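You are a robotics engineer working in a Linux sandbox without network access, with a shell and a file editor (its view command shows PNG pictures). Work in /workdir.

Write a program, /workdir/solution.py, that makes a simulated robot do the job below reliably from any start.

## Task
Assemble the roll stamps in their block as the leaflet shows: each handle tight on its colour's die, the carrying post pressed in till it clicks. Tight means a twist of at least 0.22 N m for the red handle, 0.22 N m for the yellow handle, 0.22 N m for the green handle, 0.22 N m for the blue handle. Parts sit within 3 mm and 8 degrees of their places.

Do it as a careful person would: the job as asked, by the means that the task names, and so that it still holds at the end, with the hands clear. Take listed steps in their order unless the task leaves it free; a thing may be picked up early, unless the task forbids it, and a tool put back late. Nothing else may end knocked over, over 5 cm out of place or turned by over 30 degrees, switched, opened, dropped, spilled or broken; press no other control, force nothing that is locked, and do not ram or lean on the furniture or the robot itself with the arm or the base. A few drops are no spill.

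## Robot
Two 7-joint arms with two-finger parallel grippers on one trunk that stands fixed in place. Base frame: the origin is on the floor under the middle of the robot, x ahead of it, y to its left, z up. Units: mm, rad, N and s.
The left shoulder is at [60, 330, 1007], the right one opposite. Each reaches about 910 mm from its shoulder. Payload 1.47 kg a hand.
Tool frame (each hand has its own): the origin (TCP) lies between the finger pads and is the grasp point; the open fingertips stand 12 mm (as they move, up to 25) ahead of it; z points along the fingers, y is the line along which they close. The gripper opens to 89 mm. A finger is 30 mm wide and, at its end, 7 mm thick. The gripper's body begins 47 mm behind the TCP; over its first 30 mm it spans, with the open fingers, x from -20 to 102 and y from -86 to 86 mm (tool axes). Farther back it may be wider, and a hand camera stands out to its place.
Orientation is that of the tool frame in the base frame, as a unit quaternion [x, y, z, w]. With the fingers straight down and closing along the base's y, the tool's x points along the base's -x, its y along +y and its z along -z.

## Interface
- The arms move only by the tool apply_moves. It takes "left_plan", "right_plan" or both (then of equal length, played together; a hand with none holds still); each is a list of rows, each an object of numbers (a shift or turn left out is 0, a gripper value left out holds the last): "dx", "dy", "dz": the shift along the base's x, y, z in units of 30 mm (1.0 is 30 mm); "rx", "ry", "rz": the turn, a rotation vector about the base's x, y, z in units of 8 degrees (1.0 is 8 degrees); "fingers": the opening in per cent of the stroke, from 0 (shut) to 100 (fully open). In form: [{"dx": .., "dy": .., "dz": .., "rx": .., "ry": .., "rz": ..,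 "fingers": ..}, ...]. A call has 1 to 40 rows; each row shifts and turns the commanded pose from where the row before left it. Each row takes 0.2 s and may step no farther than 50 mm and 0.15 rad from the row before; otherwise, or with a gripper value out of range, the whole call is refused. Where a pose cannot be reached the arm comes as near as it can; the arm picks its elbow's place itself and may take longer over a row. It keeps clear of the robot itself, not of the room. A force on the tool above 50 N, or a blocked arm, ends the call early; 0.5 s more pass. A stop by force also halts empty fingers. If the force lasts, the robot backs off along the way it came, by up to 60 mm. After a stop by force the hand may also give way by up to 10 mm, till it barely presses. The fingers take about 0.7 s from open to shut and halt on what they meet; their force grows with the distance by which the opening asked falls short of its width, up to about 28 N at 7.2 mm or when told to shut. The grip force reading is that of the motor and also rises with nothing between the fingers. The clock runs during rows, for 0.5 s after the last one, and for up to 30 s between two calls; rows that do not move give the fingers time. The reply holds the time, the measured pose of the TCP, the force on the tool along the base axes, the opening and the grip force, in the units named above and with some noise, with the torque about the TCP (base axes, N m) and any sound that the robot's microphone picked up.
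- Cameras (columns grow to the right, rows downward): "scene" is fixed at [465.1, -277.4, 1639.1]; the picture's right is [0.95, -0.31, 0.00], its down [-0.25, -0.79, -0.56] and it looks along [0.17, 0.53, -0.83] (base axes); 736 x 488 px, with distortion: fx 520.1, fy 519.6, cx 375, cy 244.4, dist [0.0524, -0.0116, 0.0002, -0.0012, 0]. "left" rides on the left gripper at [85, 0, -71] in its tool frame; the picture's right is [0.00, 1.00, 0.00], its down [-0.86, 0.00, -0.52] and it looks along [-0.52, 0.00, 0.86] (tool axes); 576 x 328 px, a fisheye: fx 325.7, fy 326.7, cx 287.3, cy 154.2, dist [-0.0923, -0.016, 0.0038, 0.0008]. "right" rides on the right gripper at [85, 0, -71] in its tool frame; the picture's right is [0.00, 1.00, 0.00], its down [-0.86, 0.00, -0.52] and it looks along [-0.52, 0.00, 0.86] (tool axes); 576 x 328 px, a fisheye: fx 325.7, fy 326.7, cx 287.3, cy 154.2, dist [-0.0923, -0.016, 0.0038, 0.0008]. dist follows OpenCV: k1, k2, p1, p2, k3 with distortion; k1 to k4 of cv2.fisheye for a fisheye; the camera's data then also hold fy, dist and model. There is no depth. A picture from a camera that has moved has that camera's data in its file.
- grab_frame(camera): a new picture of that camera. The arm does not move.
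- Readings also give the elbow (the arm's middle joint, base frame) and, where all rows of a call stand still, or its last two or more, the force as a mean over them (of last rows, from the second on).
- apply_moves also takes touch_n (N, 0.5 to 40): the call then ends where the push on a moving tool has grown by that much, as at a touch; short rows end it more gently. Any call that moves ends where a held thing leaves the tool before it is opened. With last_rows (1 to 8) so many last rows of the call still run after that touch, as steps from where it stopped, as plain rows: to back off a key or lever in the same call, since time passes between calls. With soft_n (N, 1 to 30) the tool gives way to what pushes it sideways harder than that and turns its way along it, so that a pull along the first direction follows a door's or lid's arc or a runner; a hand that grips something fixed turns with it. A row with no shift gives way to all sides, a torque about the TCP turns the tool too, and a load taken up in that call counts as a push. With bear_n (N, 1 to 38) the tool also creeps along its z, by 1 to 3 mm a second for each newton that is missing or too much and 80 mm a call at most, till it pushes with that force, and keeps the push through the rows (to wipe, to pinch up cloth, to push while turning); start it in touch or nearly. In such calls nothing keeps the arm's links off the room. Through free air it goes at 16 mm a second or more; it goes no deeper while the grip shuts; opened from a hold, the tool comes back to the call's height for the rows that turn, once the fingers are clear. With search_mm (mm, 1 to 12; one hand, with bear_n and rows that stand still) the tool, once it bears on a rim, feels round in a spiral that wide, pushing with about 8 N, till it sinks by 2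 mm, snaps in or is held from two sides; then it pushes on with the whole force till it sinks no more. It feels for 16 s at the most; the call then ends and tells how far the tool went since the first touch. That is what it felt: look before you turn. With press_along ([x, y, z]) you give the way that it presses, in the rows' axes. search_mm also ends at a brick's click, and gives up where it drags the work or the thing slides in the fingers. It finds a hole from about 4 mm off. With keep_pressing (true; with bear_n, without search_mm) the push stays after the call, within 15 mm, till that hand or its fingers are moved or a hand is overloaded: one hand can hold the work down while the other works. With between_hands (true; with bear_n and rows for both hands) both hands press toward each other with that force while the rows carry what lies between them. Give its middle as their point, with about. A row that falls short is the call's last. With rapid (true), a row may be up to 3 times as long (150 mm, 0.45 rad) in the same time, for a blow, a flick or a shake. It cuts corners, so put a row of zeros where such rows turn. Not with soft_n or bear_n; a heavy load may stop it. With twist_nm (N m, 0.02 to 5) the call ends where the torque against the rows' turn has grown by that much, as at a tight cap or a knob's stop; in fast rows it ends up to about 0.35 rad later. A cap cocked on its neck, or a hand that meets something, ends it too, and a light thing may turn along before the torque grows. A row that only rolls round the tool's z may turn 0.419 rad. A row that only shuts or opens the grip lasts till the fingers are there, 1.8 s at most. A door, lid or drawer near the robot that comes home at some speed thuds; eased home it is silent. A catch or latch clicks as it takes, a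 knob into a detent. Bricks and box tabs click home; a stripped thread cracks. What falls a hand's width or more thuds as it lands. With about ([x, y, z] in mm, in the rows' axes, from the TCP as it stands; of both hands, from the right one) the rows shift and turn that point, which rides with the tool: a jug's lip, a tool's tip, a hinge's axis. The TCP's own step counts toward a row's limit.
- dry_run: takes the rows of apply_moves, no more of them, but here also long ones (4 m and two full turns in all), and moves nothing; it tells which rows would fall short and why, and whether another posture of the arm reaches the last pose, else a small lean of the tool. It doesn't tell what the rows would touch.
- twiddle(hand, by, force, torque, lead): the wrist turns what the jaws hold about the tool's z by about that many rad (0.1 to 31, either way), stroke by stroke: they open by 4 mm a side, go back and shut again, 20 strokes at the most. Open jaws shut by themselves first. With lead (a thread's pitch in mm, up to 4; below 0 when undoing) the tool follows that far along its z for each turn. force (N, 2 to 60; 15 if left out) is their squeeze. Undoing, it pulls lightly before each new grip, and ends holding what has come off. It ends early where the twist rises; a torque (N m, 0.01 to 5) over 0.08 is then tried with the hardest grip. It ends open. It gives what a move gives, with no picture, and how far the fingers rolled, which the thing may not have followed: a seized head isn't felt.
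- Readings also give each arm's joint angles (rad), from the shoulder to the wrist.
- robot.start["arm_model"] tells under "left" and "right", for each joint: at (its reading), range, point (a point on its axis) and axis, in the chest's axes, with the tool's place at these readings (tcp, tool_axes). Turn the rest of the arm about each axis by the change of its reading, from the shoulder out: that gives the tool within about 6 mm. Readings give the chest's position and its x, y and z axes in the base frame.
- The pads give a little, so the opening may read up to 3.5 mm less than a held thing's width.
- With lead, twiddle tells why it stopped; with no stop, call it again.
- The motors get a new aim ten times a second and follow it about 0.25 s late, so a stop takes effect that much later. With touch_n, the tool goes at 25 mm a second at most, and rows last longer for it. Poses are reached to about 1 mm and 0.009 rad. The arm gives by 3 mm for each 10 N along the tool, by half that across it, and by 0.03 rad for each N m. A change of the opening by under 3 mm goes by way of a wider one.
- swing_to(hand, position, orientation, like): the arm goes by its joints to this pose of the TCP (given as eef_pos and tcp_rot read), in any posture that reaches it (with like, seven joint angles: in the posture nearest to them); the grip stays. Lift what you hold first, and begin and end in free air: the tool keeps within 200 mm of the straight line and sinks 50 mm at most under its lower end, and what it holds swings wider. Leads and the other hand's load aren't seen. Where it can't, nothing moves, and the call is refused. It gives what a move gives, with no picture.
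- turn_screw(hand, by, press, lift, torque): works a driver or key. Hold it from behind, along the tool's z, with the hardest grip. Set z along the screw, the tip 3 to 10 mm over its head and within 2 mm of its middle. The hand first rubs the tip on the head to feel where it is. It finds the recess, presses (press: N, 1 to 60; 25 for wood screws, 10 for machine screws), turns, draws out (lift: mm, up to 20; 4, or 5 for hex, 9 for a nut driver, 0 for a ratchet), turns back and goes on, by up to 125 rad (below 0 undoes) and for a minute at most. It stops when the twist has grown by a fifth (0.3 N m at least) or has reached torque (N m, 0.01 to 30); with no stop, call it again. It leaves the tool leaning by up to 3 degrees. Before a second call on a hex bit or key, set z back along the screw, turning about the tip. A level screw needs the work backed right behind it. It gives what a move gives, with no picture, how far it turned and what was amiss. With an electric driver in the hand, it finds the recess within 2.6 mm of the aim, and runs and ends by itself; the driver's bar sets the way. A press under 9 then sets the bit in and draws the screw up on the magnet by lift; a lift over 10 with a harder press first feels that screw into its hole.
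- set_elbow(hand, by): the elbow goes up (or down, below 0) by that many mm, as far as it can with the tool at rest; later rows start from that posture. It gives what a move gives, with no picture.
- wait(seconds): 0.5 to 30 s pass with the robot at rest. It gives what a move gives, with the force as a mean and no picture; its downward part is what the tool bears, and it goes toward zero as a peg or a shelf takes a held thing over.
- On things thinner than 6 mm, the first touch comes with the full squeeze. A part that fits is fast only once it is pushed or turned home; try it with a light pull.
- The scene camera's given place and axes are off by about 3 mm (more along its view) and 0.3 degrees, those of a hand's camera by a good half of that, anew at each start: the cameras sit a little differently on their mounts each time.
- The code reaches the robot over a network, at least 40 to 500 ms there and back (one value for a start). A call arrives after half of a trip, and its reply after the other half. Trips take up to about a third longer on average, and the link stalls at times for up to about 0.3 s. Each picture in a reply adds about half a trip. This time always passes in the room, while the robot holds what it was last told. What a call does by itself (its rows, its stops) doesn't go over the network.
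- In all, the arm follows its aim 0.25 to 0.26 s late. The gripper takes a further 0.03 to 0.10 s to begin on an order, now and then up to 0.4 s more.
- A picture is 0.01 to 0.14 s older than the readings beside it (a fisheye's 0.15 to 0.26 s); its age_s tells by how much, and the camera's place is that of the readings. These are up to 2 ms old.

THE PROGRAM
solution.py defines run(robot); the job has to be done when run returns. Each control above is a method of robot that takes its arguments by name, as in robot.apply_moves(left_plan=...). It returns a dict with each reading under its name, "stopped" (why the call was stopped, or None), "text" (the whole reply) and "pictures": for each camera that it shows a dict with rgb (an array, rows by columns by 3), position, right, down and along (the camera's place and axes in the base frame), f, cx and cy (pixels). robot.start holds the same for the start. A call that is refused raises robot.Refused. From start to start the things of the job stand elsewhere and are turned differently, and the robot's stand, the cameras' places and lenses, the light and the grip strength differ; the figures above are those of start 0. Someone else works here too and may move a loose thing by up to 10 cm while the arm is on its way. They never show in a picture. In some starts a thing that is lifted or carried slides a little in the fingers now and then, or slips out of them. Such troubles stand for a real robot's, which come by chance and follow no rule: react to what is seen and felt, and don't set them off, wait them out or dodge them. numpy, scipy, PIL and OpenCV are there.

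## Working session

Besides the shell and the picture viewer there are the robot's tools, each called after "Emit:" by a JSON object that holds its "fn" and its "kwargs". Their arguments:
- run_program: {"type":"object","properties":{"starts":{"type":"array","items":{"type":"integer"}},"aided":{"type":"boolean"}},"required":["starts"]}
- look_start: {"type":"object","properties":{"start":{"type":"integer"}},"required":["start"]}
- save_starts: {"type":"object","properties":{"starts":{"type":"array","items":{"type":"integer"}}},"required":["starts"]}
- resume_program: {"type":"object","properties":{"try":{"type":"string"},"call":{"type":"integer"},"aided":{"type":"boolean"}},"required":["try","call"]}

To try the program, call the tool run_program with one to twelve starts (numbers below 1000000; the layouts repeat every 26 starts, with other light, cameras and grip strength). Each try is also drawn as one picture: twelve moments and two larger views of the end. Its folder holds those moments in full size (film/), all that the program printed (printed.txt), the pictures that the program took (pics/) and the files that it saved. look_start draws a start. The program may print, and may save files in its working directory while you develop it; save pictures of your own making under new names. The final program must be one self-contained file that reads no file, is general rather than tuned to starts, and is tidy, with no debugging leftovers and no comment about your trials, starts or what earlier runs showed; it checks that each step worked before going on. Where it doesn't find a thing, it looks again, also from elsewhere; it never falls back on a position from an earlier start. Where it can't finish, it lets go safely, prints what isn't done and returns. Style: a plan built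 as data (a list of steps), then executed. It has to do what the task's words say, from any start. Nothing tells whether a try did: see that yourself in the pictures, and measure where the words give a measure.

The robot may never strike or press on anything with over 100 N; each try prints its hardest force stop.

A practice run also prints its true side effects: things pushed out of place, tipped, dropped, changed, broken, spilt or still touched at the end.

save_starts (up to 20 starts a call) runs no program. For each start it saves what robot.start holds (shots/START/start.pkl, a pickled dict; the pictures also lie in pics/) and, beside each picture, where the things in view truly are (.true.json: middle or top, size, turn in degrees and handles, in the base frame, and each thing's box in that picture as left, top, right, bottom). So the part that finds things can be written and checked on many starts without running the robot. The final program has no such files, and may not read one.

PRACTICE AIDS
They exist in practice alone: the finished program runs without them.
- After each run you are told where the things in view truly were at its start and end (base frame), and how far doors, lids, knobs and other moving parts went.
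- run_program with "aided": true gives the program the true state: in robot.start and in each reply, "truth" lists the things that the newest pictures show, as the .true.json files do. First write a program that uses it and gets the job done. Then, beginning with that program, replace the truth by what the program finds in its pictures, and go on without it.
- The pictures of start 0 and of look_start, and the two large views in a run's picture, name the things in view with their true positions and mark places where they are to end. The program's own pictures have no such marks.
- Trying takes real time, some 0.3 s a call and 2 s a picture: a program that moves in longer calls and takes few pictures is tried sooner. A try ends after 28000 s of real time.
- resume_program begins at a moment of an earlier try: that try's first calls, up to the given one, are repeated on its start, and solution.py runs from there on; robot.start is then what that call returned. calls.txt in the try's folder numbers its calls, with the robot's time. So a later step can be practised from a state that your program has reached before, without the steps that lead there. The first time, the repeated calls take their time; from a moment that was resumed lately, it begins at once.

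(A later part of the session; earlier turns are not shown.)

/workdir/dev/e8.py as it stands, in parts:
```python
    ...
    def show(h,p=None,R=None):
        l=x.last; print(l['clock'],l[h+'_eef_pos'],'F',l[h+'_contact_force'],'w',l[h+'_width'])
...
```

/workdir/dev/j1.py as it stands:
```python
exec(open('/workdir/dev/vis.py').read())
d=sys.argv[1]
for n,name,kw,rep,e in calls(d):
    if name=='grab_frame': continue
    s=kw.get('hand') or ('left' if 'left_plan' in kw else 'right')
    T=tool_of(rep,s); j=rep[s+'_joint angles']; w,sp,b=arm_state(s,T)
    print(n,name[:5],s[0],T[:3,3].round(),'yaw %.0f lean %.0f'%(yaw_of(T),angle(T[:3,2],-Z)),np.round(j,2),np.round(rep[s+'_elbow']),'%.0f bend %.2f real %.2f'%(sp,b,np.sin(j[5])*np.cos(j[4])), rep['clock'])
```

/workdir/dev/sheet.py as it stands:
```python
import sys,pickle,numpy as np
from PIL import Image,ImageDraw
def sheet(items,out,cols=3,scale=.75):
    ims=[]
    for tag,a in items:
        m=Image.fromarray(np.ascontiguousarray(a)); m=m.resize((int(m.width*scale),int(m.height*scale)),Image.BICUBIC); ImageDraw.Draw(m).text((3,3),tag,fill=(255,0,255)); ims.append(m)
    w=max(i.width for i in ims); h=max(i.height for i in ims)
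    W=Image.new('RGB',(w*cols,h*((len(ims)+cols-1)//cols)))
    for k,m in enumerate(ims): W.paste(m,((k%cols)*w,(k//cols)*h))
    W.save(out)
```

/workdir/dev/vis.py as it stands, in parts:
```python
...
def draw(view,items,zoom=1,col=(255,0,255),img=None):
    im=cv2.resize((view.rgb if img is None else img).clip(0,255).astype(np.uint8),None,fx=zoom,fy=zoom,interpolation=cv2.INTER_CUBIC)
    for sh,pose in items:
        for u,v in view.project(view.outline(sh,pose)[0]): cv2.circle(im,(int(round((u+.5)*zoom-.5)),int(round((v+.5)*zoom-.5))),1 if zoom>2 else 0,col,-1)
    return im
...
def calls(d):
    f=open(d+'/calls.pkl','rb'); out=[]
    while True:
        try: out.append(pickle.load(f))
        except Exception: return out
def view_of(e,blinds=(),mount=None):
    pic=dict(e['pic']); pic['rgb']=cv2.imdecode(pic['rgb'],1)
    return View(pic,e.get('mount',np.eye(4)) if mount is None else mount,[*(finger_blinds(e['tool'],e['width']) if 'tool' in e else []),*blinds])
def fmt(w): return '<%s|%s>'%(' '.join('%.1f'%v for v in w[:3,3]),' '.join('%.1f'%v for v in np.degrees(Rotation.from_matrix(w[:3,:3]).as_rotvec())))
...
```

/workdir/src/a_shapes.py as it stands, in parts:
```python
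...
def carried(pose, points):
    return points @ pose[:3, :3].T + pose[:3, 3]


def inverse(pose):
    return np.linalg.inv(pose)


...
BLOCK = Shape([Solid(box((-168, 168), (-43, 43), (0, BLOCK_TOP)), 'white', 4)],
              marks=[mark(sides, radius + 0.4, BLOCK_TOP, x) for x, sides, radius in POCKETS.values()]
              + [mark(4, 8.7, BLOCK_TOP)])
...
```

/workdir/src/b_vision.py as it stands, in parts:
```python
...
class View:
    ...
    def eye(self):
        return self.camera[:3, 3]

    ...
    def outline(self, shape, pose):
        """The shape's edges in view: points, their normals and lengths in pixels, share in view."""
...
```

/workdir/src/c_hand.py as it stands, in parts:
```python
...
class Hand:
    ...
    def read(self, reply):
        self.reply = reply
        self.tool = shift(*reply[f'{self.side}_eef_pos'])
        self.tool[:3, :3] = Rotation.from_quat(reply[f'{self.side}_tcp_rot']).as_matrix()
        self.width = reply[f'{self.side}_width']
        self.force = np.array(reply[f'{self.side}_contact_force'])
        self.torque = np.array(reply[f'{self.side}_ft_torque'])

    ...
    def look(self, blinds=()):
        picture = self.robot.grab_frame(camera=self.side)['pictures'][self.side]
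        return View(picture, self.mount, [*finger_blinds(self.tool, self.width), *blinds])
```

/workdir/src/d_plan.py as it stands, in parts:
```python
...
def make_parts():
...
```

Emit:
{"fn": "run_program", "kwargs": {"starts": [3,4], "aided": true}}

```text
start 3: the program ran to its end; ended at 157 s after 70 calls; force stops 0; side effects: stamp star is still touched; picture: runs/014_start3/film.png
truly, at the start (base frame, mm): marble stamp block middle [719.0, 165.0, 756.0], turned -77.0 degrees; red kaiser die middle [789.0, 398.0, 761.0], turned -60.0 degrees; ferrule middle [693.0, 392.0, 745.0], turned -28.0 degrees; yellow cross die middle [700.0, 528.0, 761.0], turned -67.0 degrees; ferrule middle [596.0, 272.0, 745.0], turned -7.0 degrees; green star die middle [869.0, 492.0, 761.0], turned -27.0 degrees; ferrule middle [593.0, 135.0, 745.0], turned -30.0 degrees; blue flower die middle [592.0, 375.0, 761.0], turned 5.0 degrees; ferrule middle [584.0, 44.0, 745.0], turned 15.0 degrees; red handle middle [701.0, -151.0, 770.0], turned -23.0 degrees; yellow handle middle [614.0, -70.0, 770.0], turned 22.0 degrees; green handle middle [729.0, -63.0, 770.0], turned 35.0 degrees; blue handle middle [607.0, -146.0, 770.0], turned -13.0 degrees; carrying post middle [880.0, -106.0, 808.0], turned -90.0 degrees
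truly, at the end (base frame, mm): marble stamp block middle [718.0, 165.0, 756.0], turned -77.0 degrees; ferrule middle [596.0, 272.0, 745.0], turned -7.0 degrees; green star die middle [868.0, 494.0, 785.0], turned -26.0 degrees; ferrule middle [593.0, 135.0, 745.0], turned -30.0 degrees; ferrule middle [584.0, 44.0, 745.0], turned 15.0 degrees; red handle middle [701.0, -151.0, 770.0], turned -23.0 degrees; yellow handle middle [614.0, -70.0, 770.0], turned 22.0 degrees; green handle middle [729.0, -63.0, 770.0], turned 35.0 degrees; blue handle middle [607.0, -146.0, 770.0], turned -13.0 degrees; green mailer left front ear middle [566.0, -486.0, 741.0], turned to -0.0 degrees (shut 90.0, open 0.0); leaflet middle [1008.0, 176.0, 873.0], turned -84.0 degrees; green mailer left wall top middle [650.0, -442.0, 741.0], turned to 0.0 degrees (shut 90.0, open 0.0); green mailer left inner wall middle [650.0, -409.0, 741.0], turned to 0.0 degrees (shut 90.0, open 0.0); green mailer left outer wall middle [650.0, -476.0, 741.0], turned to -0.0 degrees (shut 90.0, open 0.0); starter tin middle [629.0, -300.0, 749.0], turned -84.0 degrees; green mailer front wall middle [565.0, -600.0, 741.0], turned to 0.0 degrees (shut 90.0, open 0.0)
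truly, parts that move: green mailer left front ear turns from 90 (shut) to 0 (open) degrees: -0 at the start, -0 to -0 on the way, -0 at the end; green mailer left wall top turns from 90 (shut) to 0 (open) degrees: 0 at the start, 0 to 0 on the way, 0 at the end; green mailer left inner wall turns from 90 (shut) to 0 (open) degrees: 0 at the start, 0 to 0 on the way, 0 at the end; green mailer left outer wall turns from 90 (shut) to 0 (open) degrees: -0 at the start, -0 to -0 on the way, -0 at the end; green mailer front wall turns from 90 (shut) to 0 (open) degrees: 0 at the start, 0 to 0 on the way, 0 at the end
 ~~~~~~~^^^^^^^^^^^^^^^^^^^^^^^^^^
  File "solution.py", line 523, in go
    return self.follow(between(self.side, self.aim, goal, step) + [goal], opening, **options)
           ~~~~~~~~~~~^^^^^^^^^^^^^^^^^^^^^^^^^^^^^^^^^^^^^^^^^^^^^^^^^^^^^^^^^^^^^^^^^^^^^^^
  File "solution.py", line 519, in follow
    raise Trouble(f'the {self.side} arm fell short')
<run_path>.Trouble: the left arm fell short

start 4: the program ran to its end; ended at 450 s after 233 calls; force stops 0; side effects: stamp kaiser handle is still touched; picture: runs/014_start4/film.png
truly, at the start (base frame, mm): marble stamp block middle [729.0, 200.0, 756.0], turned -102.0 degrees; red kaiser die middle [683.0, 447.0, 761.0], turned -85.0 degrees; ferrule middle [551.0, 200.0, 745.0], turned 21.0 degrees; yellow cross die middle [691.0, 548.0, 761.0], turned -47.0 degrees; ferrule middle [603.0, 232.0, 745.0], turned 27.0 degrees; green star die middle [858.0, 447.0, 761.0], turned -52.0 degrees; ferrule middle [599.0, 144.0, 745.0], turned 1.0 degrees; blue flower die middle [593.0, 338.0, 761.0], turned -1.0 degrees; ferrule middle [595.0, 35.0, 745.0], turned -15.0 degrees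; red handle middle [714.0, -129.0, 770.0], turned 39.0 degrees; yellow handle middle [664.0, -9.0, 770.0], turned 1.0 degrees; green handle middle [822.0, -21.0, 770.0], turned -14.0 degrees; blue handle middle [597.0, -26.0, 770.0], turned -24.0 degrees; carrying post middle [819.0, -132.0, 808.0], turned -92.0 degrees; green sheer curtain middle [410.0, 778.0, 1247.0], its own corners [[298.0, 811.0, 282.0], [704.0, 852.0, 99.0], [660.0, 811.0, 2385.0], [11.0, 789.0, 2385.0]], 3% lying open
truly, at the end (base frame, mm): marble stamp block middle [728.0, 200.0, 756.0], turned -102.0 degrees; red kaiser die middle [614.0, 320.0, 761.0], turned -161.0 degrees; ferrule middle [717.0, 147.0, 789.0], turned 24.0 degrees; yellow cross die middle [739.0, 252.0, 781.0], turned -102.0 degrees; ferrule middle [739.0, 252.0, 789.0], turned 31.0 degrees; green star die middle [718.0, 148.0, 781.0], turned -161.0 degrees; ferrule middle [614.0, 322.0, 769.0], turned -40.0 degrees; blue flower die middle [702.0, 75.0, 781.0], turned -57.0 degrees; ferrule middle [701.0, 75.0, 789.0], turned 3.0 degrees; red handle middle [613.0, 323.0, 809.0], turned 155.0 degrees; yellow handle middle [664.0, -9.0, 770.0], turned 1.0 degrees; green handle middle [822.0, -21.0, 770.0], turned -14.0 degrees; blue handle middle [597.0, -26.0, 770.0], turned -24.0 degrees; carrying post middle [819.0, -132.0, 808.0], turned -92.0 degrees; green mailer left front ear middle [566.0, -486.0, 741.0], turned to -0.0 degrees (shut 90.0, open 0.0); green mailer left wall top middle [650.0, -442.0, 741.0], turned to 0.0 degrees (shut 90.0, open 0.0)
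truly, parts that move: green mailer left front ear turns from 90 (shut) to 0 (open) degrees: -0 at the start, -0 to -0 on the way, -0 at the end; green mailer left wall top turns from 90 (shut) to 0 (open) degrees: 0 at the start, 0 to 0 on the way, 0 at the end
^
  File "solution.py", line 1064, in bring_over
    self.travel(hand, raised(goal, height))
    ~~~~~~~~~~~^^^^^^^^^^^^^^^^^^^^^^^^^^^^
  File "solution.py", line 890, in travel
    hand.follow([*poses, goal], opening)
    ~~~~~~~~~~~^^^^^^^^^^^^^^^^^^^^^^^^^
  File "solution.py", line 519, in follow
    raise Trouble(f'the {self.side} arm fell short')
<run_path>.Trouble: the left arm fell short
```

```bash
cd /workdir && grep -v found runs/014_start3/log.txt | cut -c1-220 | head -70; python3 dev/j1.py runs/014_start3 | tail -18
```

```text
0 0s p0 STEP get_ready
2 7s p0 STEP survey
15 30s p6 block 0.81 <720.6 163.5 740.0|0.0 0.0 -77.7>
15 30s p6 STEP calibrate_camera
27 64s p12 calibrated 6 [0.90 0.91 0.91 0.90 0.88 0.80] <719.7 165.3 740.0|0.0 0.0 -77.4> <-1.6 1.2 2.0|-0.1 0.1 -0.1>
27 64s p12 STEP place_part red die
27 64s p12 plan red die left [0 10] True <789.1 398.3 779.0|-177.9 -14.3 -15.6> <691.9 289.7 760.0|0.0 -0.0 -5.4>
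29 70s p13 sight red die 0.73 <-0.3 1.2 0.0|0.0 -0.0 2.7>
31 73s p14 sight red die 0.73 <-0.0 0.3 0.0|-0.0 0.0 -0.3>
35 80s p15 picked red die 0.70 52.40 <-0.2 0.2 0.0|0.0 -0.0 0.4> <-8.2 2.4 38.5|-179.3 0.6 -15.9>
37 83s p16 hold red die 0.70 0.64 0.69 1.68 <-0.6 0.6 -0.8|0.0 1.3 0.0>
39 86s p17 hold red die 0.70 0.68 0.70 1.54 <-0.5 0.2 -0.8|0.0 1.4 0.0>
39 86s p17 check block 0.80 <0.3 -0.1 0.0|0.0 0.0 -0.1>
41 90s p17 lowered red die 0.20 [0.60 0.20 0.30] <-1.1 0.2 -0.4|-0.0 0.2 -0.3>
43 94s p17 STEP place_part yellow die
43 94s p17 plan yellow die left [0 0] True <703.0 528.4 777.8|176.3 36.4 0.0> <708.1 217.2 760.0|0.0 0.0 12.6>
45 97s p18 sight yellow die 0.78 <-2.0 0.5 0.0|0.0 0.0 0.3>
47 100s p19 sight yellow die 0.70 <-0.7 0.3 0.0|0.0 0.0 -0.9>
51 107s p20 picked yellow die 0.70 44.90 <0.1 0.4 0.0|0.0 0.0 -0.0> <0.2 0.0 37.5|-180.0 0.3 -0.2>
53 112s p21 hold yellow die 0.70 0.65 0.80 0.76 <-0.5 0.1 -0.0|-0.0 -0.3 0.0>
55 114s p22 hold yellow die 0.70 0.78 0.78 1.25 <-0.5 -0.1 -0.8|-0.0 -0.5 0.0>
55 114s p22 check block 0.81 <0.7 -0.4 0.0|0.0 0.0 -0.1>
57 118s p22 lowered yellow die 6.70 [-0.50 0.80 -0.10] <0.1 0.1 -6.7|0.0 -0.3 0.3>
58 118s p23 hold yellow die 0.70 0.59 0.68 1.18 <0.7 -0.1 0.4|-0.0 -1.5 0.0>
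59 137s p23 searched yellow die -0.10 None <-0.4 -0.7 0.1|0.0 -0.3 -1.1>
61 141s p23 STEP place_part green die
61 141s p23 plan green die left [0 40] True <867.0 488.8 781.4|-152.4 -46.1 -55.5> <731.4 113.4 760.0|0.0 0.0 -77.4>
63 145s p24 sight green die 0.81 <-1.4 1.2 -0.0|0.0 0.0 -0.2>
65 148s p25 sight green die 0.81 <-0.2 -0.7 -0.0|-0.0 -0.0 1.0>
69 154s p26 picked green die 0.75 50.20 <0.1 1.1 -0.0|0.0 0.0 -0.3> <-19.2 0.2 29.4|169.2 0.9 61.0>
69 154s p26 TROUBLE the green die sits badly in the fingers
70 157s p26 CRASH Traceback (most recent call last):
  File "solution.py", line 1219, in run
    getattr(job, action)(*arguments)
    ~~~~~~~~~~~~~~~~~~~~^^^^^^^^^^^^
  File "solution.py", line 1119, in place_part
    self.insert(hand, part, self.fetch(part))
    ~~~~~~~~~~~^^^^^^^^^^^^^^^^^^^^^^^^^^^^^^
  File "solution.py", line 1082, in insert
    view = self.bring_over(hand, lambda: part.aligned(self.block @ part.seat, place), part.depth + 7)
  File "solution.py", line 1062, in bring_over
    raise Trouble(f'the {part.name} sits badly in the fingers')
<run_path>.Trouble: the green die sits badly in the fingers

During handling of the above exception, another exception occurred:

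Traceback (most recent call last):
  File "solution.py", line 1263, in run
    try: _run(_Spy(robot))
         ~~~~^^^^^^^^^^^^^
  File "solution.py", line 1223, in run
    job.recover()
    ~~~~~~~~~~~^^
  File "solution.py", line 1198, in recover
    hand.go(raised(hand.aim, 25), 10)
    ~~~~~~~^^^^^^^^^^^^^^^^^^^^^^^^^^
  File "solution.py", line 523, in go
    return self.follow(between(self.side, self.aim, goal, step) + [goal], opening, **options)
           ~~~~~~~~~~~^^^^^^^^^^^^^^^^^^^^^^^^^^^^^^^^^^^^^^^^^^^^^^^^^^^^^^^^^^^^^^^^^^^^^^^
  File "solution.py", line 519, in follow
    raise Trouble(f'the {self.side} arm fell short')
<run_path>.Trouble: the left arm fell short

70 157s p26 END cpu 17.86
44 apply l [704. 528. 837.] yaw 23 lean 0 [-0.05  0.9  -0.42  1.14  0.35  1.17 -0.06] [ 317.  363. 1152.] 46 bend 0.91 real 0.86 97.1
46 apply l [702. 528. 800.] yaw 23 lean 0 [-0.05  0.93 -0.4   1.2   0.37  1.08 -0.07] [ 325.  361. 1146.] 52 bend 0.86 real 0.82 99.5
48 apply l [700. 528. 798.] yaw 22 lean 0 [-0.03  0.93 -0.44  1.21  0.4   1.08 -0.1 ] [ 323.  360. 1141.] 54 bend 0.86 real 0.81 101.6
49 apply l [700. 528. 777.] yaw 22 lean 0 [-0.03  0.96 -0.43  1.22  0.4   1.04 -0.11] [ 326.  358. 1135.] 55 bend 0.84 real 0.79 104.6
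50 apply l [700. 528. 778.] yaw 22 lean 0 [-0.03  0.96 -0.43  1.22  0.4   1.04 -0.11] [ 326.  358. 1135.] 55 bend 0.84 real 0.79 106.7
52 apply l [708. 215. 837.] yaw 12 lean 0 [ 0.41  0.82 -0.36  1.27  0.29  1.1   0.23] [ 293.  246. 1171.] 62 bend 0.88 real 0.86 111.6
54 apply l [707. 216. 817.] yaw 12 lean 0 [ 0.41  0.84 -0.35  1.3   0.3   1.06  0.23] [ 299.  246. 1165.] 65 bend 0.86 real 0.83 113.8
56 apply l [707. 215. 814.] yaw 12 lean 0 [ 0.41  0.84 -0.35  1.29  0.3   1.06  0.23] [ 297.  247. 1165.] 64 bend 0.86 real 0.83 116.0
57 apply l [708. 216. 804.] yaw 12 lean 0 [ 0.4   0.86 -0.35  1.3   0.3   1.04  0.23] [ 299.  246. 1161.] 65 bend 0.85 real 0.82 118.3
59 apply l [707. 217. 797.] yaw 13 lean 0 [ 0.39  0.86 -0.33  1.3   0.29  1.03  0.26] [ 301.  250. 1157.] 66 bend 0.84 real 0.82 136.9
60 apply l [707. 217. 798.] yaw 13 lean 0 [ 0.39  0.86 -0.33  1.31  0.29  1.02  0.26] [ 299.  249. 1160.] 66 bend 0.84 real 0.82 139.1
61 apply l [708. 220. 836.] yaw 14 lean 1 [ 0.39  0.82 -0.34  1.26  0.27  1.12  0.27] [ 299.  250. 1172.] 60 bend 0.89 real 0.87 140.8
62 apply l [870. 492. 835.] yaw 34 lean 40 [ 0.14  1.18 -0.56  0.99  0.26  0.45  0.46] [ 350.  317. 1076.] 26 bend 0.39 real 0.42 145.1
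64 apply l [865. 492. 797.] yaw 34 lean 40 [ 0.13  1.23 -0.54  1.01  0.26  0.38  0.46] [ 354.  315. 1063.] 28 bend 0.33 real 0.35 147.6
66 apply l [866. 491. 795.] yaw 35 lean 40 [ 0.14  1.25 -0.56  0.99  0.26  0.39  0.49] [ 355.  317. 1059.] 26 bend 0.34 real 0.37 149.6
67 apply l [866. 490. 775.] yaw 35 lean 40 [ 0.13  1.29 -0.55  0.96  0.26  0.37  0.51] [ 353.  320. 1044.] 24 bend 0.32 real 0.35 152.5
68 apply l [866. 490. 775.] yaw 35 lean 40 [ 0.13  1.29 -0.55  0.96  0.26  0.37  0.51] [ 353.  320. 1044.] 24 bend 0.32 real 0.35 154.4
70 apply l [866. 492. 798.] yaw 35 lean 40 [ 0.14  1.24 -0.55  0.99  0.26  0.39  0.49] [ 354.  318. 1060.] 26 bend 0.34 real 0.37 156.8
```

```bash
cd /workdir && grep -v found runs/014_start4/log.txt | cut -c1-200 | head -40
```

```text
0 0s p0 STEP get_ready
2 8s p0 STEP survey
15 33s p6 block 0.81 <730.3 202.2 740.0|-0.0 -0.0 -102.0>
15 33s p6 STEP calibrate_camera
27 67s p12 calibrated 6 [0.90 0.91 0.90 0.92 0.90 0.88] <730.2 200.6 740.0|-0.0 -0.0 -101.9> <0.0 -0.7 -0.3|-0.1 0.3 -0.1>
27 67s p12 STEP place_part red die
27 67s p12 plan red die left [180 0] True <683.1 446.1 776.7|176.3 36.4 0.0> <756.5 325.3 760.0|-0.0 -0.0 -173.9>
29 74s p13 sight red die 0.74 <0.8 1.5 0.0|0.0 0.0 -1.1>
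31 76s p14 sight red die 0.74 <0.5 -0.1 0.0|0.0 0.0 0.3>
35 84s p15 picked red die 0.71 52.30 <0.3 0.7 0.0|0.0 0.0 -0.3> <0.1 -3.0 36.8|-0.9 179.9 0.0>
37 87s p16 hold red die 0.71 0.66 0.74 0.67 <-0.1 -0.4 -0.4|-0.0 0.2 0.0>
39 90s p17 hold red die 0.71 0.68 0.72 1.34 <0.6 -0.2 -1.1|-0.0 0.1 0.0>
39 90s p17 check block 0.75 <0.9 0.1 0.0|0.0 0.0 -0.1>
41 95s p17 lowered red die 2.40 [-1.00 -0.30 -0.50] <-0.8 0.3 -2.4|0.1 0.0 -0.2>
43 98s p17 STEP place_part yellow die
43 98s p17 plan yellow die left [0 0] True <691.9 551.4 777.8|167.0 67.0 0.0> <741.2 252.6 760.0|0.0 0.0 -11.9>
45 102s p18 sight yellow die 0.77 <-1.6 -1.8 0.0|0.0 0.0 0.3>
47 104s p19 sight yellow die 0.69 <-0.5 0.3 0.0|0.0 0.0 -0.1>
51 111s p20 picked yellow die 0.67 45.00 <0.0 -1.1 0.0|0.0 0.0 -1.1> <-0.3 -0.3 38.2|180.0 1.1 0.0>
53 116s p21 hold yellow die 0.67 0.49 0.68 1.32 <-1.1 0.7 -0.2|-0.0 0.4 0.0>
55 118s p22 hold yellow die 0.67 0.70 0.74 0.92 <0.6 0.5 -0.1|0.0 -1.1 0.0>
55 118s p22 check block 0.79 <0.7 -0.3 0.0|0.0 0.0 -0.1>
57 123s p22 lowered yellow die 8.70 [-1.20 0.60 -1.20] <0.1 0.7 -8.7|-0.1 -0.0 0.2>
58 123s p23 hold yellow die 0.67 0.61 0.66 2.58 <-1.8 0.2 -1.8|-0.0 0.0 0.0>
59 142s p23 searched yellow die -0.10 None <-0.8 -1.1 0.1|-0.5 -0.4 0.3>
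61 146s p23 STEP place_part green die
61 146s p23 plan green die left [0 30] True <857.6 449.8 781.5|-171.3 -12.7 -45.9> <719.2 148.5 760.0|-0.0 -0.0 -41.9>
63 149s p24 sight green die 0.71 <0.2 -1.5 0.0|-0.0 -0.0 -0.8>
65 152s p25 sight green die 0.67 <-0.3 0.2 0.0|0.0 0.0 0.3>
69 159s p26 picked green die 0.62 49.80 <0.2 2.1 0.0|0.0 0.0 0.3> <-17.3 0.1 33.2|-173.5 -0.2 -46.4>
71 164s p27 hold green die 0.62 0.31 0.56 14.78 <-6.9 0.6 -3.2|0.0 18.2 -0.1>
71 164s p27 TROUBLE the green die sits badly in the fingers
74 170s p28 hold green die 0.62 0.50 0.67 2.63 <-1.3 0.8 -1.3|-0.0 -1.0 0.0>
76 173s p29 hold green die 0.62 0.66 0.68 0.61 <0.4 0.1 0.4|-0.0 -0.1 0.0>
79 178s p29 STEP place_part green die
79 178s p29 plan green die left [0 0] True <650.0 280.0 777.1|180.0 0.0 0.0> <719.2 148.5 760.0|0.0 0.0 -41.9>
81 182s p30 sight green die 0.72 <-1.2 9.7 0.0|0.0 0.0 -0.0>
83 184s p31 sight green die 0.79 <-0.3 -0.3 0.0|0.0 0.0 -0.7>
87 192s p32 picked green die 0.72 50.10 <-0.3 0.7 0.0|0.0 0.0 -0.2> <0.1 -0.9 37.6|-180.0 -0.3 0.2>
89 196s p33 hold green die 0.72 0.56 0.70 1.19 <-0.8 0.5 -0.1|0.0 -0.3 0.0>
```

```bash
cd /workdir && grep -v found runs/014_start4/log.txt | cut -c1-200 | tail -n +41 | grep -v '^  '
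```

```text
91 198s p34 hold green die 0.72 0.61 0.71 1.42 <-0.9 0.3 -0.6|0.0 -0.5 0.0>
93 200s p35 hold green die 0.72 0.70 0.71 0.36 <-0.3 0.2 0.0|-0.0 0.2 -0.0>
93 200s p35 check block 0.83 <0.2 -1.1 0.0|0.0 0.0 0.4>
95 205s p35 lowered green die 6.45 [-1.60 1.50 -0.70] <-0.6 -0.0 -6.4|0.0 -0.0 -0.0>
96 205s p36 hold green die 0.72 0.55 0.63 1.94 <1.4 -0.0 0.9|0.0 -0.9 0.0>
99 209s p37 hold green die 0.72 0.66 0.71 3.20 <-2.3 0.1 -1.6|-0.0 1.3 -0.0>
101 212s p38 hold green die 0.72 0.69 0.71 2.14 <-1.5 0.1 -1.0|-0.0 1.0 -0.0>
101 212s p38 check block 0.84 <0.2 -0.9 0.0|0.0 0.0 0.4>
103 217s p38 lowered green die 1.17 [0.10 0.70 -0.50] <0.1 0.3 -1.2|0.2 0.0 -0.0>
105 220s p38 STEP place_part blue die
105 220s p38 plan blue die left [0 0] True <593.9 341.7 776.8|180.0 0.7 0.0> <703.9 75.8 760.0|0.0 0.0 -56.9>
107 223s p39 sight blue die 0.79 <0.1 -2.5 0.0|0.0 0.0 -0.5>
109 226s p40 sight blue die 0.73 <-0.2 -0.5 0.0|0.0 0.0 2.1>
113 233s p41 picked blue die 0.71 52.80 <-0.7 0.0 0.0|0.0 0.0 -1.9> <-0.7 -0.8 36.6|-180.0 -2.9 -0.2>
115 238s p42 hold blue die 0.71 0.49 0.64 2.56 <-2.0 0.6 -1.5|-0.0 0.0 -0.0>
117 241s p43 hold blue die 0.71 0.55 0.66 3.87 <2.6 0.1 2.8|0.0 -0.1 0.0>
119 243s p44 hold blue die 0.71 0.61 0.62 3.19 <-2.3 -0.5 -2.2|0.0 -0.0 0.0>
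119 243s p44 check block 0.59 <-0.2 -1.5 0.0|0.0 0.0 0.3>
121 248s p44 lowered blue die 1.47 [0.60 0.20 0.10] <1.1 -0.1 -1.5|0.1 0.1 0.2>
123 252s p44 STEP place_part red ferrule
123 252s p44 plan red ferrule left [0 0] True <599.8 146.7 766.9|178.4 -23.6 -0.0> <756.5 325.3 784.0|0.0 0.0 3.1>
125 255s p45 sight red ferrule 0.86 <0.4 -1.6 0.0|0.0 0.0 -0.0>
127 258s p46 sight red ferrule 0.85 <-0.3 0.2 0.0|0.0 0.0 0.0>
131 264s p47 picked red ferrule 0.82 24.20 <-0.1 0.2 0.0|0.0 0.0 0.0> <0.0 -0.8 26.2|180.0 0.4 0.0>
133 269s p48 hold red ferrule 0.82 0.81 0.83 1.78 <0.9 -0.2 1.3|-0.0 0.7 -0.0>
135 271s p49 hold red ferrule 0.82 0.77 0.83 1.83 <1.2 -0.2 1.1|-0.0 0.7 -0.0>
135 271s p49 check block 0.80 <0.6 -0.5 0.0|0.0 0.0 0.3>
137 277s p49 lowered red ferrule -0.20 [0.60 -0.50 1.70] <0.1 -0.2 0.2|-0.1 0.1 -0.5>
139 280s p49 STEP place_part yellow ferrule
139 280s p49 plan yellow ferrule left [0 0] True <603.9 235.1 766.9|178.5 -23.5 -0.0> <741.2 252.6 784.0|0.0 0.0 -11.9>
141 284s p50 sight yellow ferrule 0.87 <0.6 -1.8 0.0|0.0 0.0 -0.0>
143 286s p51 sight yellow ferrule 0.87 <-0.2 -0.2 0.0|0.0 0.0 0.0>
147 293s p52 picked yellow ferrule 0.82 24.70 <-0.3 1.1 0.0|0.0 0.0 -0.0> <0.1 -1.0 26.2|179.9 0.6 -0.2>
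149 297s p53 hold yellow ferrule 0.82 0.81 0.81 1.04 <0.4 0.2 0.6|-0.0 0.9 0.0>
151 299s p54 hold yellow ferrule 0.82 0.80 0.80 1.55 <0.7 0.1 1.1|-0.0 0.7 0.0>
151 299s p54 check block 0.81 <0.4 -0.5 0.0|0.0 0.0 0.2>
153 306s p54 lowered yellow ferrule 0.00 [-0.30 0.20 0.10] <0.4 0.1 -0.0|-0.0 -0.1 -0.0>
155 309s p54 STEP place_part green ferrule
155 309s p54 plan green ferrule left [0 0] True <552.6 202.3 766.9|178.5 -23.4 -0.0> <719.2 148.5 784.0|0.0 0.0 -11.9>
157 312s p55 sight green ferrule 0.87 <0.5 -1.8 0.0|0.0 0.0 -0.0>
159 315s p56 sight green ferrule 0.87 <-0.3 -0.1 0.0|0.0 0.0 0.0>
163 322s p57 picked green ferrule 0.84 24.80 <-0.2 1.3 0.0|0.0 0.0 0.0> <0.6 -0.7 27.1|179.8 0.7 0.1>
165 326s p58 hold green ferrule 0.84 0.82 0.85 1.44 <0.7 0.3 1.0|-0.0 0.6 0.0>
167 328s p59 hold green ferrule 0.84 0.85 0.86 1.74 <1.2 0.0 1.2|-0.0 0.3 0.0>
167 328s p59 check block 0.79 <0.2 -0.5 0.0|0.0 0.0 0.2>
169 334s p59 lowered green ferrule -0.20 [-0.40 -0.40 1.90] <-1.1 0.3 0.2|0.2 0.2 -0.2>
171 337s p59 STEP place_part blue ferrule
171 337s p59 plan blue ferrule left [0 0] True <597.8 35.9 766.9|166.6 -68.2 -0.0> <703.9 75.8 784.0|0.0 0.0 -26.9>
173 341s p60 sight blue ferrule 0.86 <-0.9 -1.1 0.0|0.0 0.0 0.0>
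175 344s p61 sight blue ferrule 0.88 <-0.2 -0.2 0.0|0.0 0.0 -0.0>
179 351s p62 picked blue ferrule 0.85 24.90 <-0.5 0.9 0.0|0.0 0.0 -0.0> <0.6 -1.0 26.8|180.0 0.8 0.2>
181 354s p63 hold blue ferrule 0.85 0.58 0.81 1.35 <1.2 0.2 0.4|-0.0 0.3 0.0>
183 357s p64 hold blue ferrule 0.85 0.69 0.81 1.32 <0.5 0.3 1.1|0.0 -0.2 -0.0>
185 360s p65 hold blue ferrule 0.85 0.78 0.82 0.32 <-0.3 -0.0 -0.0|0.0 -0.1 -0.0>
185 360s p65 check block 0.76 <-0.1 -1.1 0.0|0.0 0.0 0.2>
187 366s p65 lowered blue ferrule 1.71 [0.20 -0.10 0.30] <-0.1 0.2 -1.7|-0.1 -0.1 -0.1>
189 369s p65 STEP start_handle red handle
189 369s p65 plan red handle left [0 30] True <711.2 -125.4 797.7|161.0 -43.4 43.2> <756.5 325.3 799.0|0.0 -0.0 3.1>
191 372s p66 sight red handle 0.91 <-1.5 -0.2 0.0|-0.0 -0.0 0.0>
193 375s p67 sight red handle 0.89 <-0.4 -0.1 0.0|-0.0 0.0 0.0>
197 382s p68 picked red handle 0.80 33.80 <0.0 1.0 0.0|0.0 -0.0 -0.0> <-23.2 -1.1 53.5|173.6 0.6 46.8>
199 388s p69 hold red handle 0.80 0.40 0.54 2.02 <1.8 -0.9 -0.1|0.0 -0.3 -0.0>
201 391s p70 hold red handle 0.80 0.44 0.65 21.79 <-20.5 -0.9 2.0|-0.2 23.1 0.0>
203 394s p71 hold red handle 0.80 0.52 0.76 4.59 <-1.5 -0.2 3.8|-0.0 2.4 0.0>
203 394s p71 check block 0.01 <0.4 0.8 0.0|0.0 0.0 0.1>
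203 394s p71 TROUBLE the block is not where it was
206 399s p72 hold red handle 0.80 0.83 0.82 0.87 <0.5 -0.0 0.5|0.0 -0.8 -0.0>
208 401s p73 hold red handle 0.80 0.76 0.83 0.87 <-0.3 0.2 0.0|0.0 -0.5 -0.0>
211 407s p73 STEP start_handle red handle
211 407s p73 plan red handle left [0 10] True <667.9 360.0 799.2|179.3 -0.0 15.7> <756.5 325.3 799.0|-0.0 -0.0 3.1>
213 412s p74 sight red handle 0.00 <7.3 3.1 0.0|0.0 0.0 -0.0>
213 412s p74 TROUBLE the red handle is no longer where it was seen
213 412s p74 STEP start_handle red handle
215 414s p75 plan red handle left [0 -50] True <643.7 334.3 772.1|-144.9 -67.4 -44.3> <756.5 325.3 799.0|-0.0 -0.0 -116.9>
217 419s p76 sight red handle 0.81 <-0.0 0.5 0.2|0.1 0.0 0.0>
219 422s p77 sight red handle 0.79 <-0.0 -0.1 0.1|0.0 0.0 -0.0>
223 428s p78 picked red handle 0.78 33.70 <0.1 -0.3 -0.6|1.0 0.0 0.0> <36.0 -0.5 47.9|-162.1 0.8 75.8>
225 434s p79 hold red handle 0.78 0.34 0.71 3.04 <-0.6 -0.4 2.5|0.0 1.4 -0.0>
227 437s p80 hold red handle 0.78 0.65 0.67 2.80 <-2.5 -0.4 0.6|0.0 2.6 -0.1>
227 437s p80 check block 0.71 <1.1 -0.5 0.0|0.0 0.0 -0.0>
229 442s p80 lowered red handle 2.49 [-0.20 -0.40 -1.40] <-2.2 -0.6 -1.3|-0.2 -0.0 -0.1>
230 442s p81 hold red handle 0.78 0.45 0.63 7.16 <-1.7 -0.6 -0.5|-0.0 -5.1 0.1>
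231 444s p81 TROUBLE the red handle sits badly in the fingers
233 450s p81 CRASH Traceback (most recent call last):
<run_path>.Trouble: the red handle sits badly in the fingers

During handling of the above exception, another exception occurred:

Traceback (most recent call last):
<run_path>.Trouble: the left arm fell short

233 450s p81 END cpu 31.93
```

```bash
cd /workdir && cat > dev/show.py <<'E'
exec(open('/workdir/dev/vis.py').read())
# show.py run p1 p2 ...  : pictures (numbered as in the log) with the believed poses before the picture was used
d=sys.argv[1]; want=[int(a) for a in sys.argv[2:] if a[0]!='-']; zoom=2 if '-z' in sys.argv else 1
pics=[(n,rep,e) for n,name,kw,rep,e in calls(d) if name=='grab_frame']
P={p.name:p for p in make_parts()}; ims=[]
for k in want:
    n,rep,e=pics[k-1]; v=view_of(e)
    items=[(BLOCK,e['block'])] if e['block'] is not None else []
    for name,(pose,seated) in e['parts'].items():
        if name==e.get('held'): items.append((P[name].shape,e['tool']@e['hold']))
        elif pose is not None: items.append((P[name].shape,pose))
    im=draw(v,[] if '-n' in sys.argv else [(s,p) for s,p in items if len(v.outline(s,p)[0])],zoom)
    cv2.putText(im,'p%d'%k,(3,14),0,.5,(255,0,255)); ims.append(im)
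    if '-t' in sys.argv:
        print('p%d'%k,e.get('held'),e.get('held') and carried(e['tool']@e['hold'],np.array([0,0,np.ptp(P[e['held']].shape.corners[:,2])/2])).round(1))
        for t in rep.get('truth',[]):
            if e.get('held') and e['held'].split()[-1] in t['name'] and np.linalg.norm(np.array(t['middle'])-e['tool'][:3,3])<70: print('   ',{k:v for k,v in t.items() if k not in('box','size')})
c=2 if zoom==2 or len(ims)<=4 else 3
while len(ims)%c and len(ims)>1: ims.append(ims[0]*0)
cv2.imwrite('/workdir/pics/show.png',np.vstack([np.hstack(ims[i:i+c]) for i in range(0,len(ims),c)])[...,::-1])
E
python3 - <<'E'
exec(open('/workdir/dev/vis.py').read())
c=calls('runs/014_start4')
for n,name,kw,rep,e in c:
    if n==37: print(rep.keys()); print(json.dumps(rep['truth'])[:900])
E
```

```text
dict_keys(['stopped', 'text', 'taken', 'truth'])
[{"name": "marble stamp block", "centre": [729.0, 200.0, 756.0], "size": [336.0, 86.0, 32.0], "yaw": -102.0, "tilt": 0, "foot_top_z": [740.0, 772.0]}, {"name": "red kaiser die", "centre": [758.0, 324.0, 821.0], "size": [55.0, 53.0, 43.0], "yaw": -101.0, "tilt": 0, "foot_top_z": [799.0, 842.0]}, {"name": "ferrule", "centre": [551.0, 200.0, 745.0], "size": [25.0, 25.0, 10.0], "yaw": 21.0, "tilt": 0, "foot_top_z": [740.0, 750.0]}, {"name": "yellow cross die", "centre": [691.0, 548.0, 761.0], "size": [45.0, 45.0, 43.0], "yaw": -47.0, "tilt": 0, "foot_top_z": [740.0, 783.0]}, {"name": "ferrule", "centre": [603.0, 232.0, 745.0], "size": [25.0, 25.0, 10.0], "yaw": 27.0, "tilt": 0, "foot_top_z": [740.0, 750.0]}, {"name": "green star die", "centre": [858.0, 447.0, 761.0], "size": [58.0, 50.0, 43.0], "yaw": -52.0, "tilt": 0, "foot_top_z": [740.0, 783.0]}, {"name": "ferrule", "centre": [599.0, 144.
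```

```bash
cd /workdir && sed -i "s/t\['middle'\]/t['centre']/; s/and np.linalg.norm(np.array(t\['centre'\])/and 'centre' in t and np.linalg.norm(np.array(t['centre'])/" dev/show.py && python3 dev/show.py runs/014_start4 16 17 21 22 23 27 28 34 35 36 38 44 49 54 65 69 70 71 79 80 81 -t >/tmp/o; cat /tmp/o; python3 dev/show.py runs/014_start4 22 27 44 49 69 70 71 80 81
```

```text
p16 red die [755.8 324.2 820.5]
    {'name': 'red kaiser die', 'centre': [758.0, 324.0, 821.0], 'yaw': -101.0, 'tilt': 0, 'foot_top_z': [799.0, 842.0]}
p17 red die [756.4 324.5 801.3]
    {'name': 'red kaiser die', 'centre': [759.0, 324.0, 801.0], 'yaw': -101.0, 'tilt': 0, 'foot_top_z': [779.0, 823.0]}
p21 yellow die [741.6 251.8 820.6]
    {'name': 'yellow cross die', 'centre': [741.0, 251.0, 821.0], 'yaw': -101.0, 'tilt': 0, 'foot_top_z': [799.0, 842.0]}
p22 yellow die [741.2 251.8 801. ]
    {'name': 'yellow cross die', 'centre': [741.0, 251.0, 801.0], 'yaw': -101.0, 'tilt': 0, 'foot_top_z': [780.0, 823.0]}
p23 yellow die [740.7 251.3 790.2]
    {'name': 'yellow cross die', 'centre': [741.0, 250.0, 791.0], 'yaw': -101.0, 'tilt': 0, 'foot_top_z': [769.0, 812.0]}
p27 green die [718.5 150.9 815. ]
    {'name': 'green star die', 'centre': [718.0, 152.0, 816.0], 'yaw': -102.0, 'tilt': 0, 'foot_top_z': [794.0, 837.0]}
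p28 green die [650.6 281.8 784.2]
    {'name': 'green star die', 'centre': [649.0, 284.0, 788.0], 'yaw': -121.0, 'tilt': 18, 'foot_top_z': [756.0, 820.0]}
p34 green die [719.1 147.8 800.4]
    {'name': 'green star die', 'centre': [719.0, 147.0, 801.0], 'yaw': -162.0, 'tilt': 0, 'foot_top_z': [779.0, 823.0]}
p35 green die [718.9 147.2 800.4]
    {'name': 'green star die', 'centre': [719.0, 146.0, 801.0], 'yaw': -162.0, 'tilt': 0, 'foot_top_z': [780.0, 823.0]}
p36 green die [718.1 148.8 788. ]
    {'name': 'green star die', 'centre': [718.0, 147.0, 789.0], 'yaw': -161.0, 'tilt': 1, 'foot_top_z': [767.0, 811.0]}
p38 green die [719.8 148.1 800.8]
    {'name': 'green star die', 'centre': [719.0, 147.0, 801.0], 'yaw': -162.0, 'tilt': 1, 'foot_top_z': [778.0, 823.0]}
p44 blue die [705.2  75.1 800.1]
    {'name': 'blue flower die', 'centre': [703.0, 75.0, 799.0], 'yaw': -57.0, 'tilt': 0, 'foot_top_z': [777.0, 820.0]}
p49 red ferrule [756.  325.6 814.3]
    {'name': 'ferrule', 'centre': [756.0, 325.0, 814.0], 'yaw': 19.0, 'tilt': 0, 'foot_top_z': [809.0, 819.0]}
p54 yellow ferrule [740.4 252.8 814.6]
    {'name': 'ferrule', 'centre': [740.0, 252.0, 815.0], 'yaw': 31.0, 'tilt': 0, 'foot_top_z': [810.0, 820.0]}
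p65 blue ferrule [703.5  75.5 814.4]
    {'name': 'ferrule', 'centre': [702.0, 75.0, 813.0], 'yaw': 3.0, 'tilt': 0, 'foot_top_z': [808.0, 818.0]}
p69 red handle [756.8 325.  858.6]
    {'name': 'red handle', 'centre': [758.0, 325.0, 859.0], 'yaw': 139.0, 'tilt': 1, 'foot_top_z': [828.0, 889.0]}
p70 red handle [755.7 325.3 838.9]
    {'name': 'red handle', 'centre': [756.0, 324.0, 839.0], 'yaw': 139.0, 'tilt': 1, 'foot_top_z': [809.0, 870.0]}
p71 red handle [757.2 324.7 838.5]
    {'name': 'red handle', 'centre': [759.0, 332.0, 842.0], 'yaw': 140.0, 'tilt': 23, 'foot_top_z': [806.0, 878.0]}
p79 red handle [757.3 324.4 859. ]
    {'name': 'red handle', 'centre': [757.0, 324.0, 861.0], 'yaw': -146.0, 'tilt': 0, 'foot_top_z': [830.0, 891.0]}
p80 red handle [757.2 324.6 838.9]
    {'name': 'red handle', 'centre': [757.0, 324.0, 838.0], 'yaw': -145.0, 'tilt': 1, 'foot_top_z': [807.0, 868.0]}
p81 red handle [755.7 323.6 831.5]
    {'name': 'red handle', 'centre': [756.0, 323.0, 831.0], 'yaw': -145.0, 'tilt': 2, 'foot_top_z': [801.0, 862.0]}
```

View /workdir/pics/show.png

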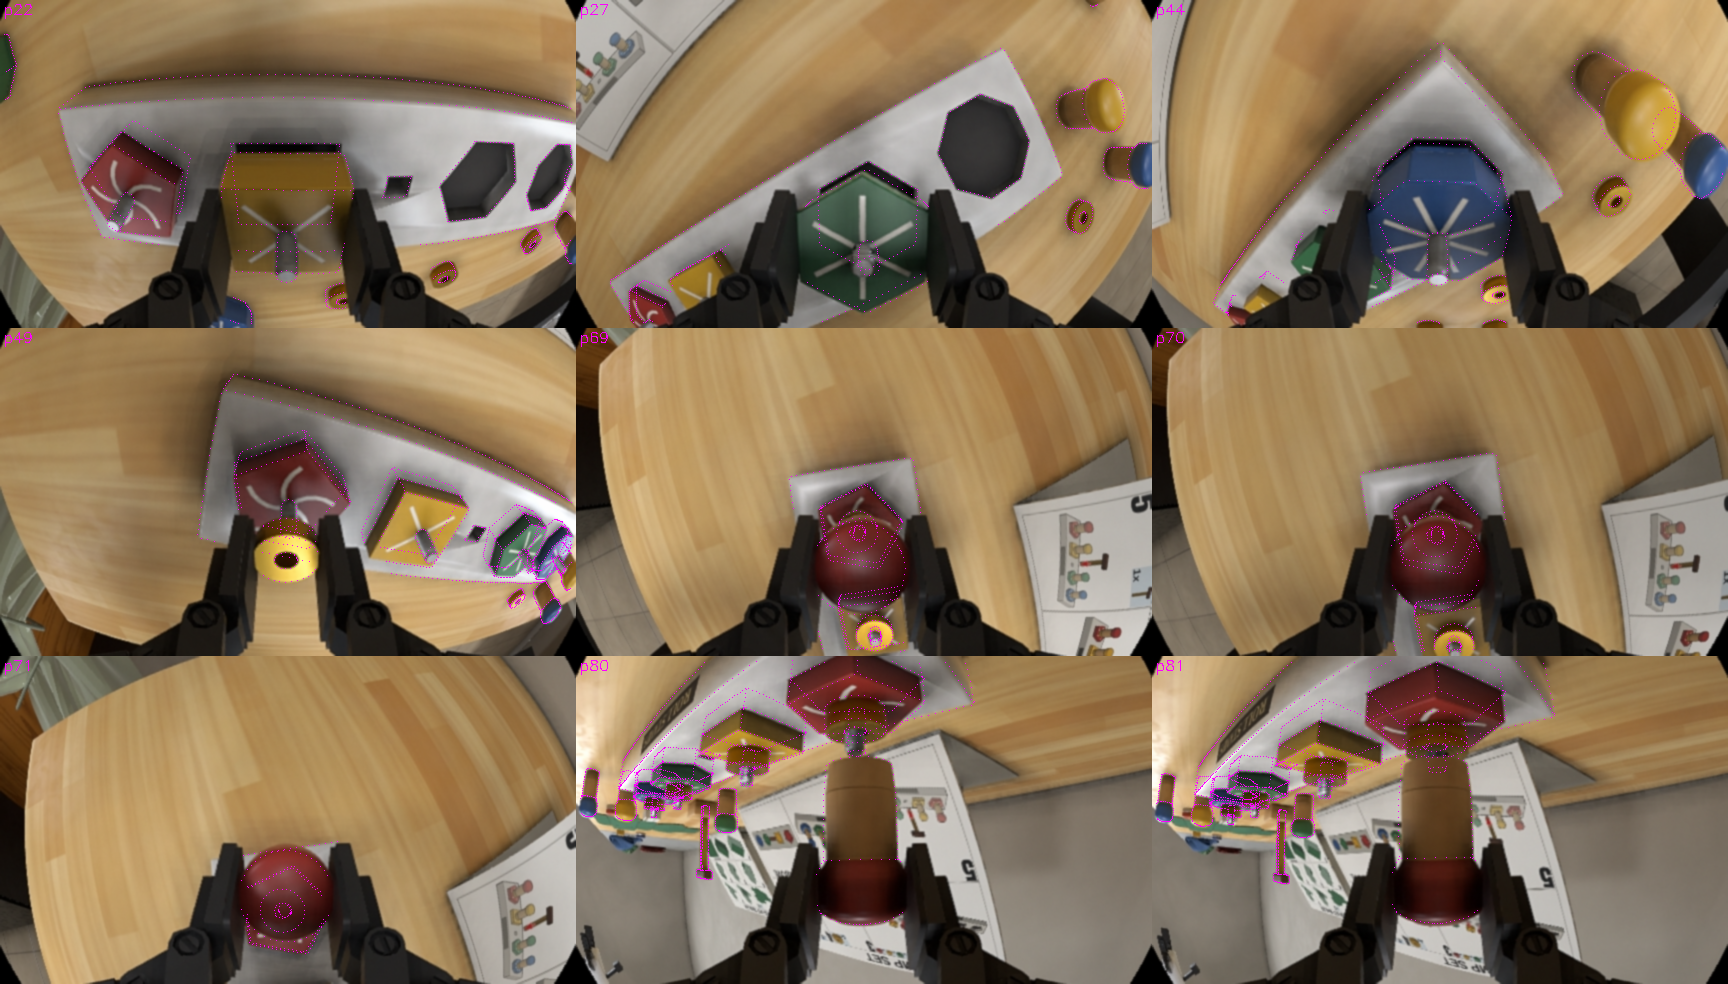

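```bash
cd /workdir && cat > dev/cal2.py <<'E'
exec(open('/workdir/dev/vis.py').read())
for d in sys.argv[1:]:
    C=calls(d); pics=[(n,rep,e) for n,name,kw,rep,e in C if name=='grab_frame']
    for n,rep,e in pics[6:20]:
        p=e['pic']; cam=np.eye(4); cam[:3]=np.transpose([p[k] for k in('right','down','along','position')])
        rel=inverse(e['tool'])@cam
        print(n,fmt(e['tool']),'%.2f %.2f %.2f'%tuple(rel[:3,3]),np.round(rel[:3,2],4),p.get('age_s'))
    print({k:v for k,v in p.items() if k!='rgb'})
E
python3 dev/cal2.py runs/014_start4
```

```text
17 <725.3 226.7 887.7|111.7 131.0 -10.0> 85.51 1.29 -71.99 [-0.516   0.0014  0.8566] 0.2
19 <714.5 189.4 880.2|-165.8 -58.8 -14.5> 86.72 -0.14 -71.20 [-0.5154  0.0007  0.8569] 0.175
21 <700.2 208.7 965.5|174.8 -16.8 30.7> 86.48 -0.53 -70.90 [-0.5169 -0.0014  0.856 ] 0.174
23 <702.5 207.9 851.8|177.5 -17.0 15.6> 86.14 -0.84 -71.69 [-0.5162 -0.0016  0.8565] 0.177
25 <720.1 219.6 880.5|150.7 -88.1 13.3> 85.25 -0.92 -71.36 [-0.5187 -0.0015  0.855 ] 0.176
27 <717.3 180.6 888.6|-84.3 148.9 7.6> 83.40 -0.42 -71.39 [-0.5185 -0.0003  0.8551] 0.177
29 <682.6 445.5 836.3|-176.0 -36.7 0.4> 86.03 0.48 -71.97 [-0.5137 -0.0017  0.8579] 0.176
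31 <682.8 443.7 798.3|-176.5 -34.7 -0.4> 86.44 0.16 -71.43 [-0.5169 -0.0015  0.8561] 0.2
35 <682.2 443.2 776.8|176.5 35.5 0.2> 85.98 0.10 -71.43 [-0.5154 -0.0022  0.857 ] 0.197
37 <755.9 321.2 835.8|179.7 10.6 0.2> 86.64 -0.81 -71.53 [-0.5165 -0.0011  0.8564] 0.178
39 <756.5 321.5 816.6|179.7 10.6 0.2> 85.91 -0.59 -70.83 [-0.5169 -0.0012  0.8561] 0.192
45 <692.1 551.2 838.4|167.1 66.8 0.0> 86.17 0.84 -71.30 [-0.5161 -0.0015  0.8566] 0.169
47 <692.9 548.6 799.8|167.2 66.8 0.0> 86.30 0.20 -71.50 [-0.5161 -0.0008  0.8565] 0.169
51 <692.6 548.1 778.2|167.2 66.8 0.0> 86.51 0.13 -71.50 [-0.5159 -0.0006  0.8567] 0.193
{'position': array([755.4, 607.6, 849.7]), 'right': array([ 0.6884, -0.7254, -0.0005]), 'down': array([-0.6212, -0.5899,  0.5158]), 'along': array([-0.3744, -0.3549, -0.8567]), 'f': 325.7, 'cx': 287.3, 'cy': 154.2, 'fy': 326.7, 'dist': array([-0.0923, -0.016 ,  0.0038,  0.0008]), 'model': 'fisheye', 'age_s': 0.193}
```

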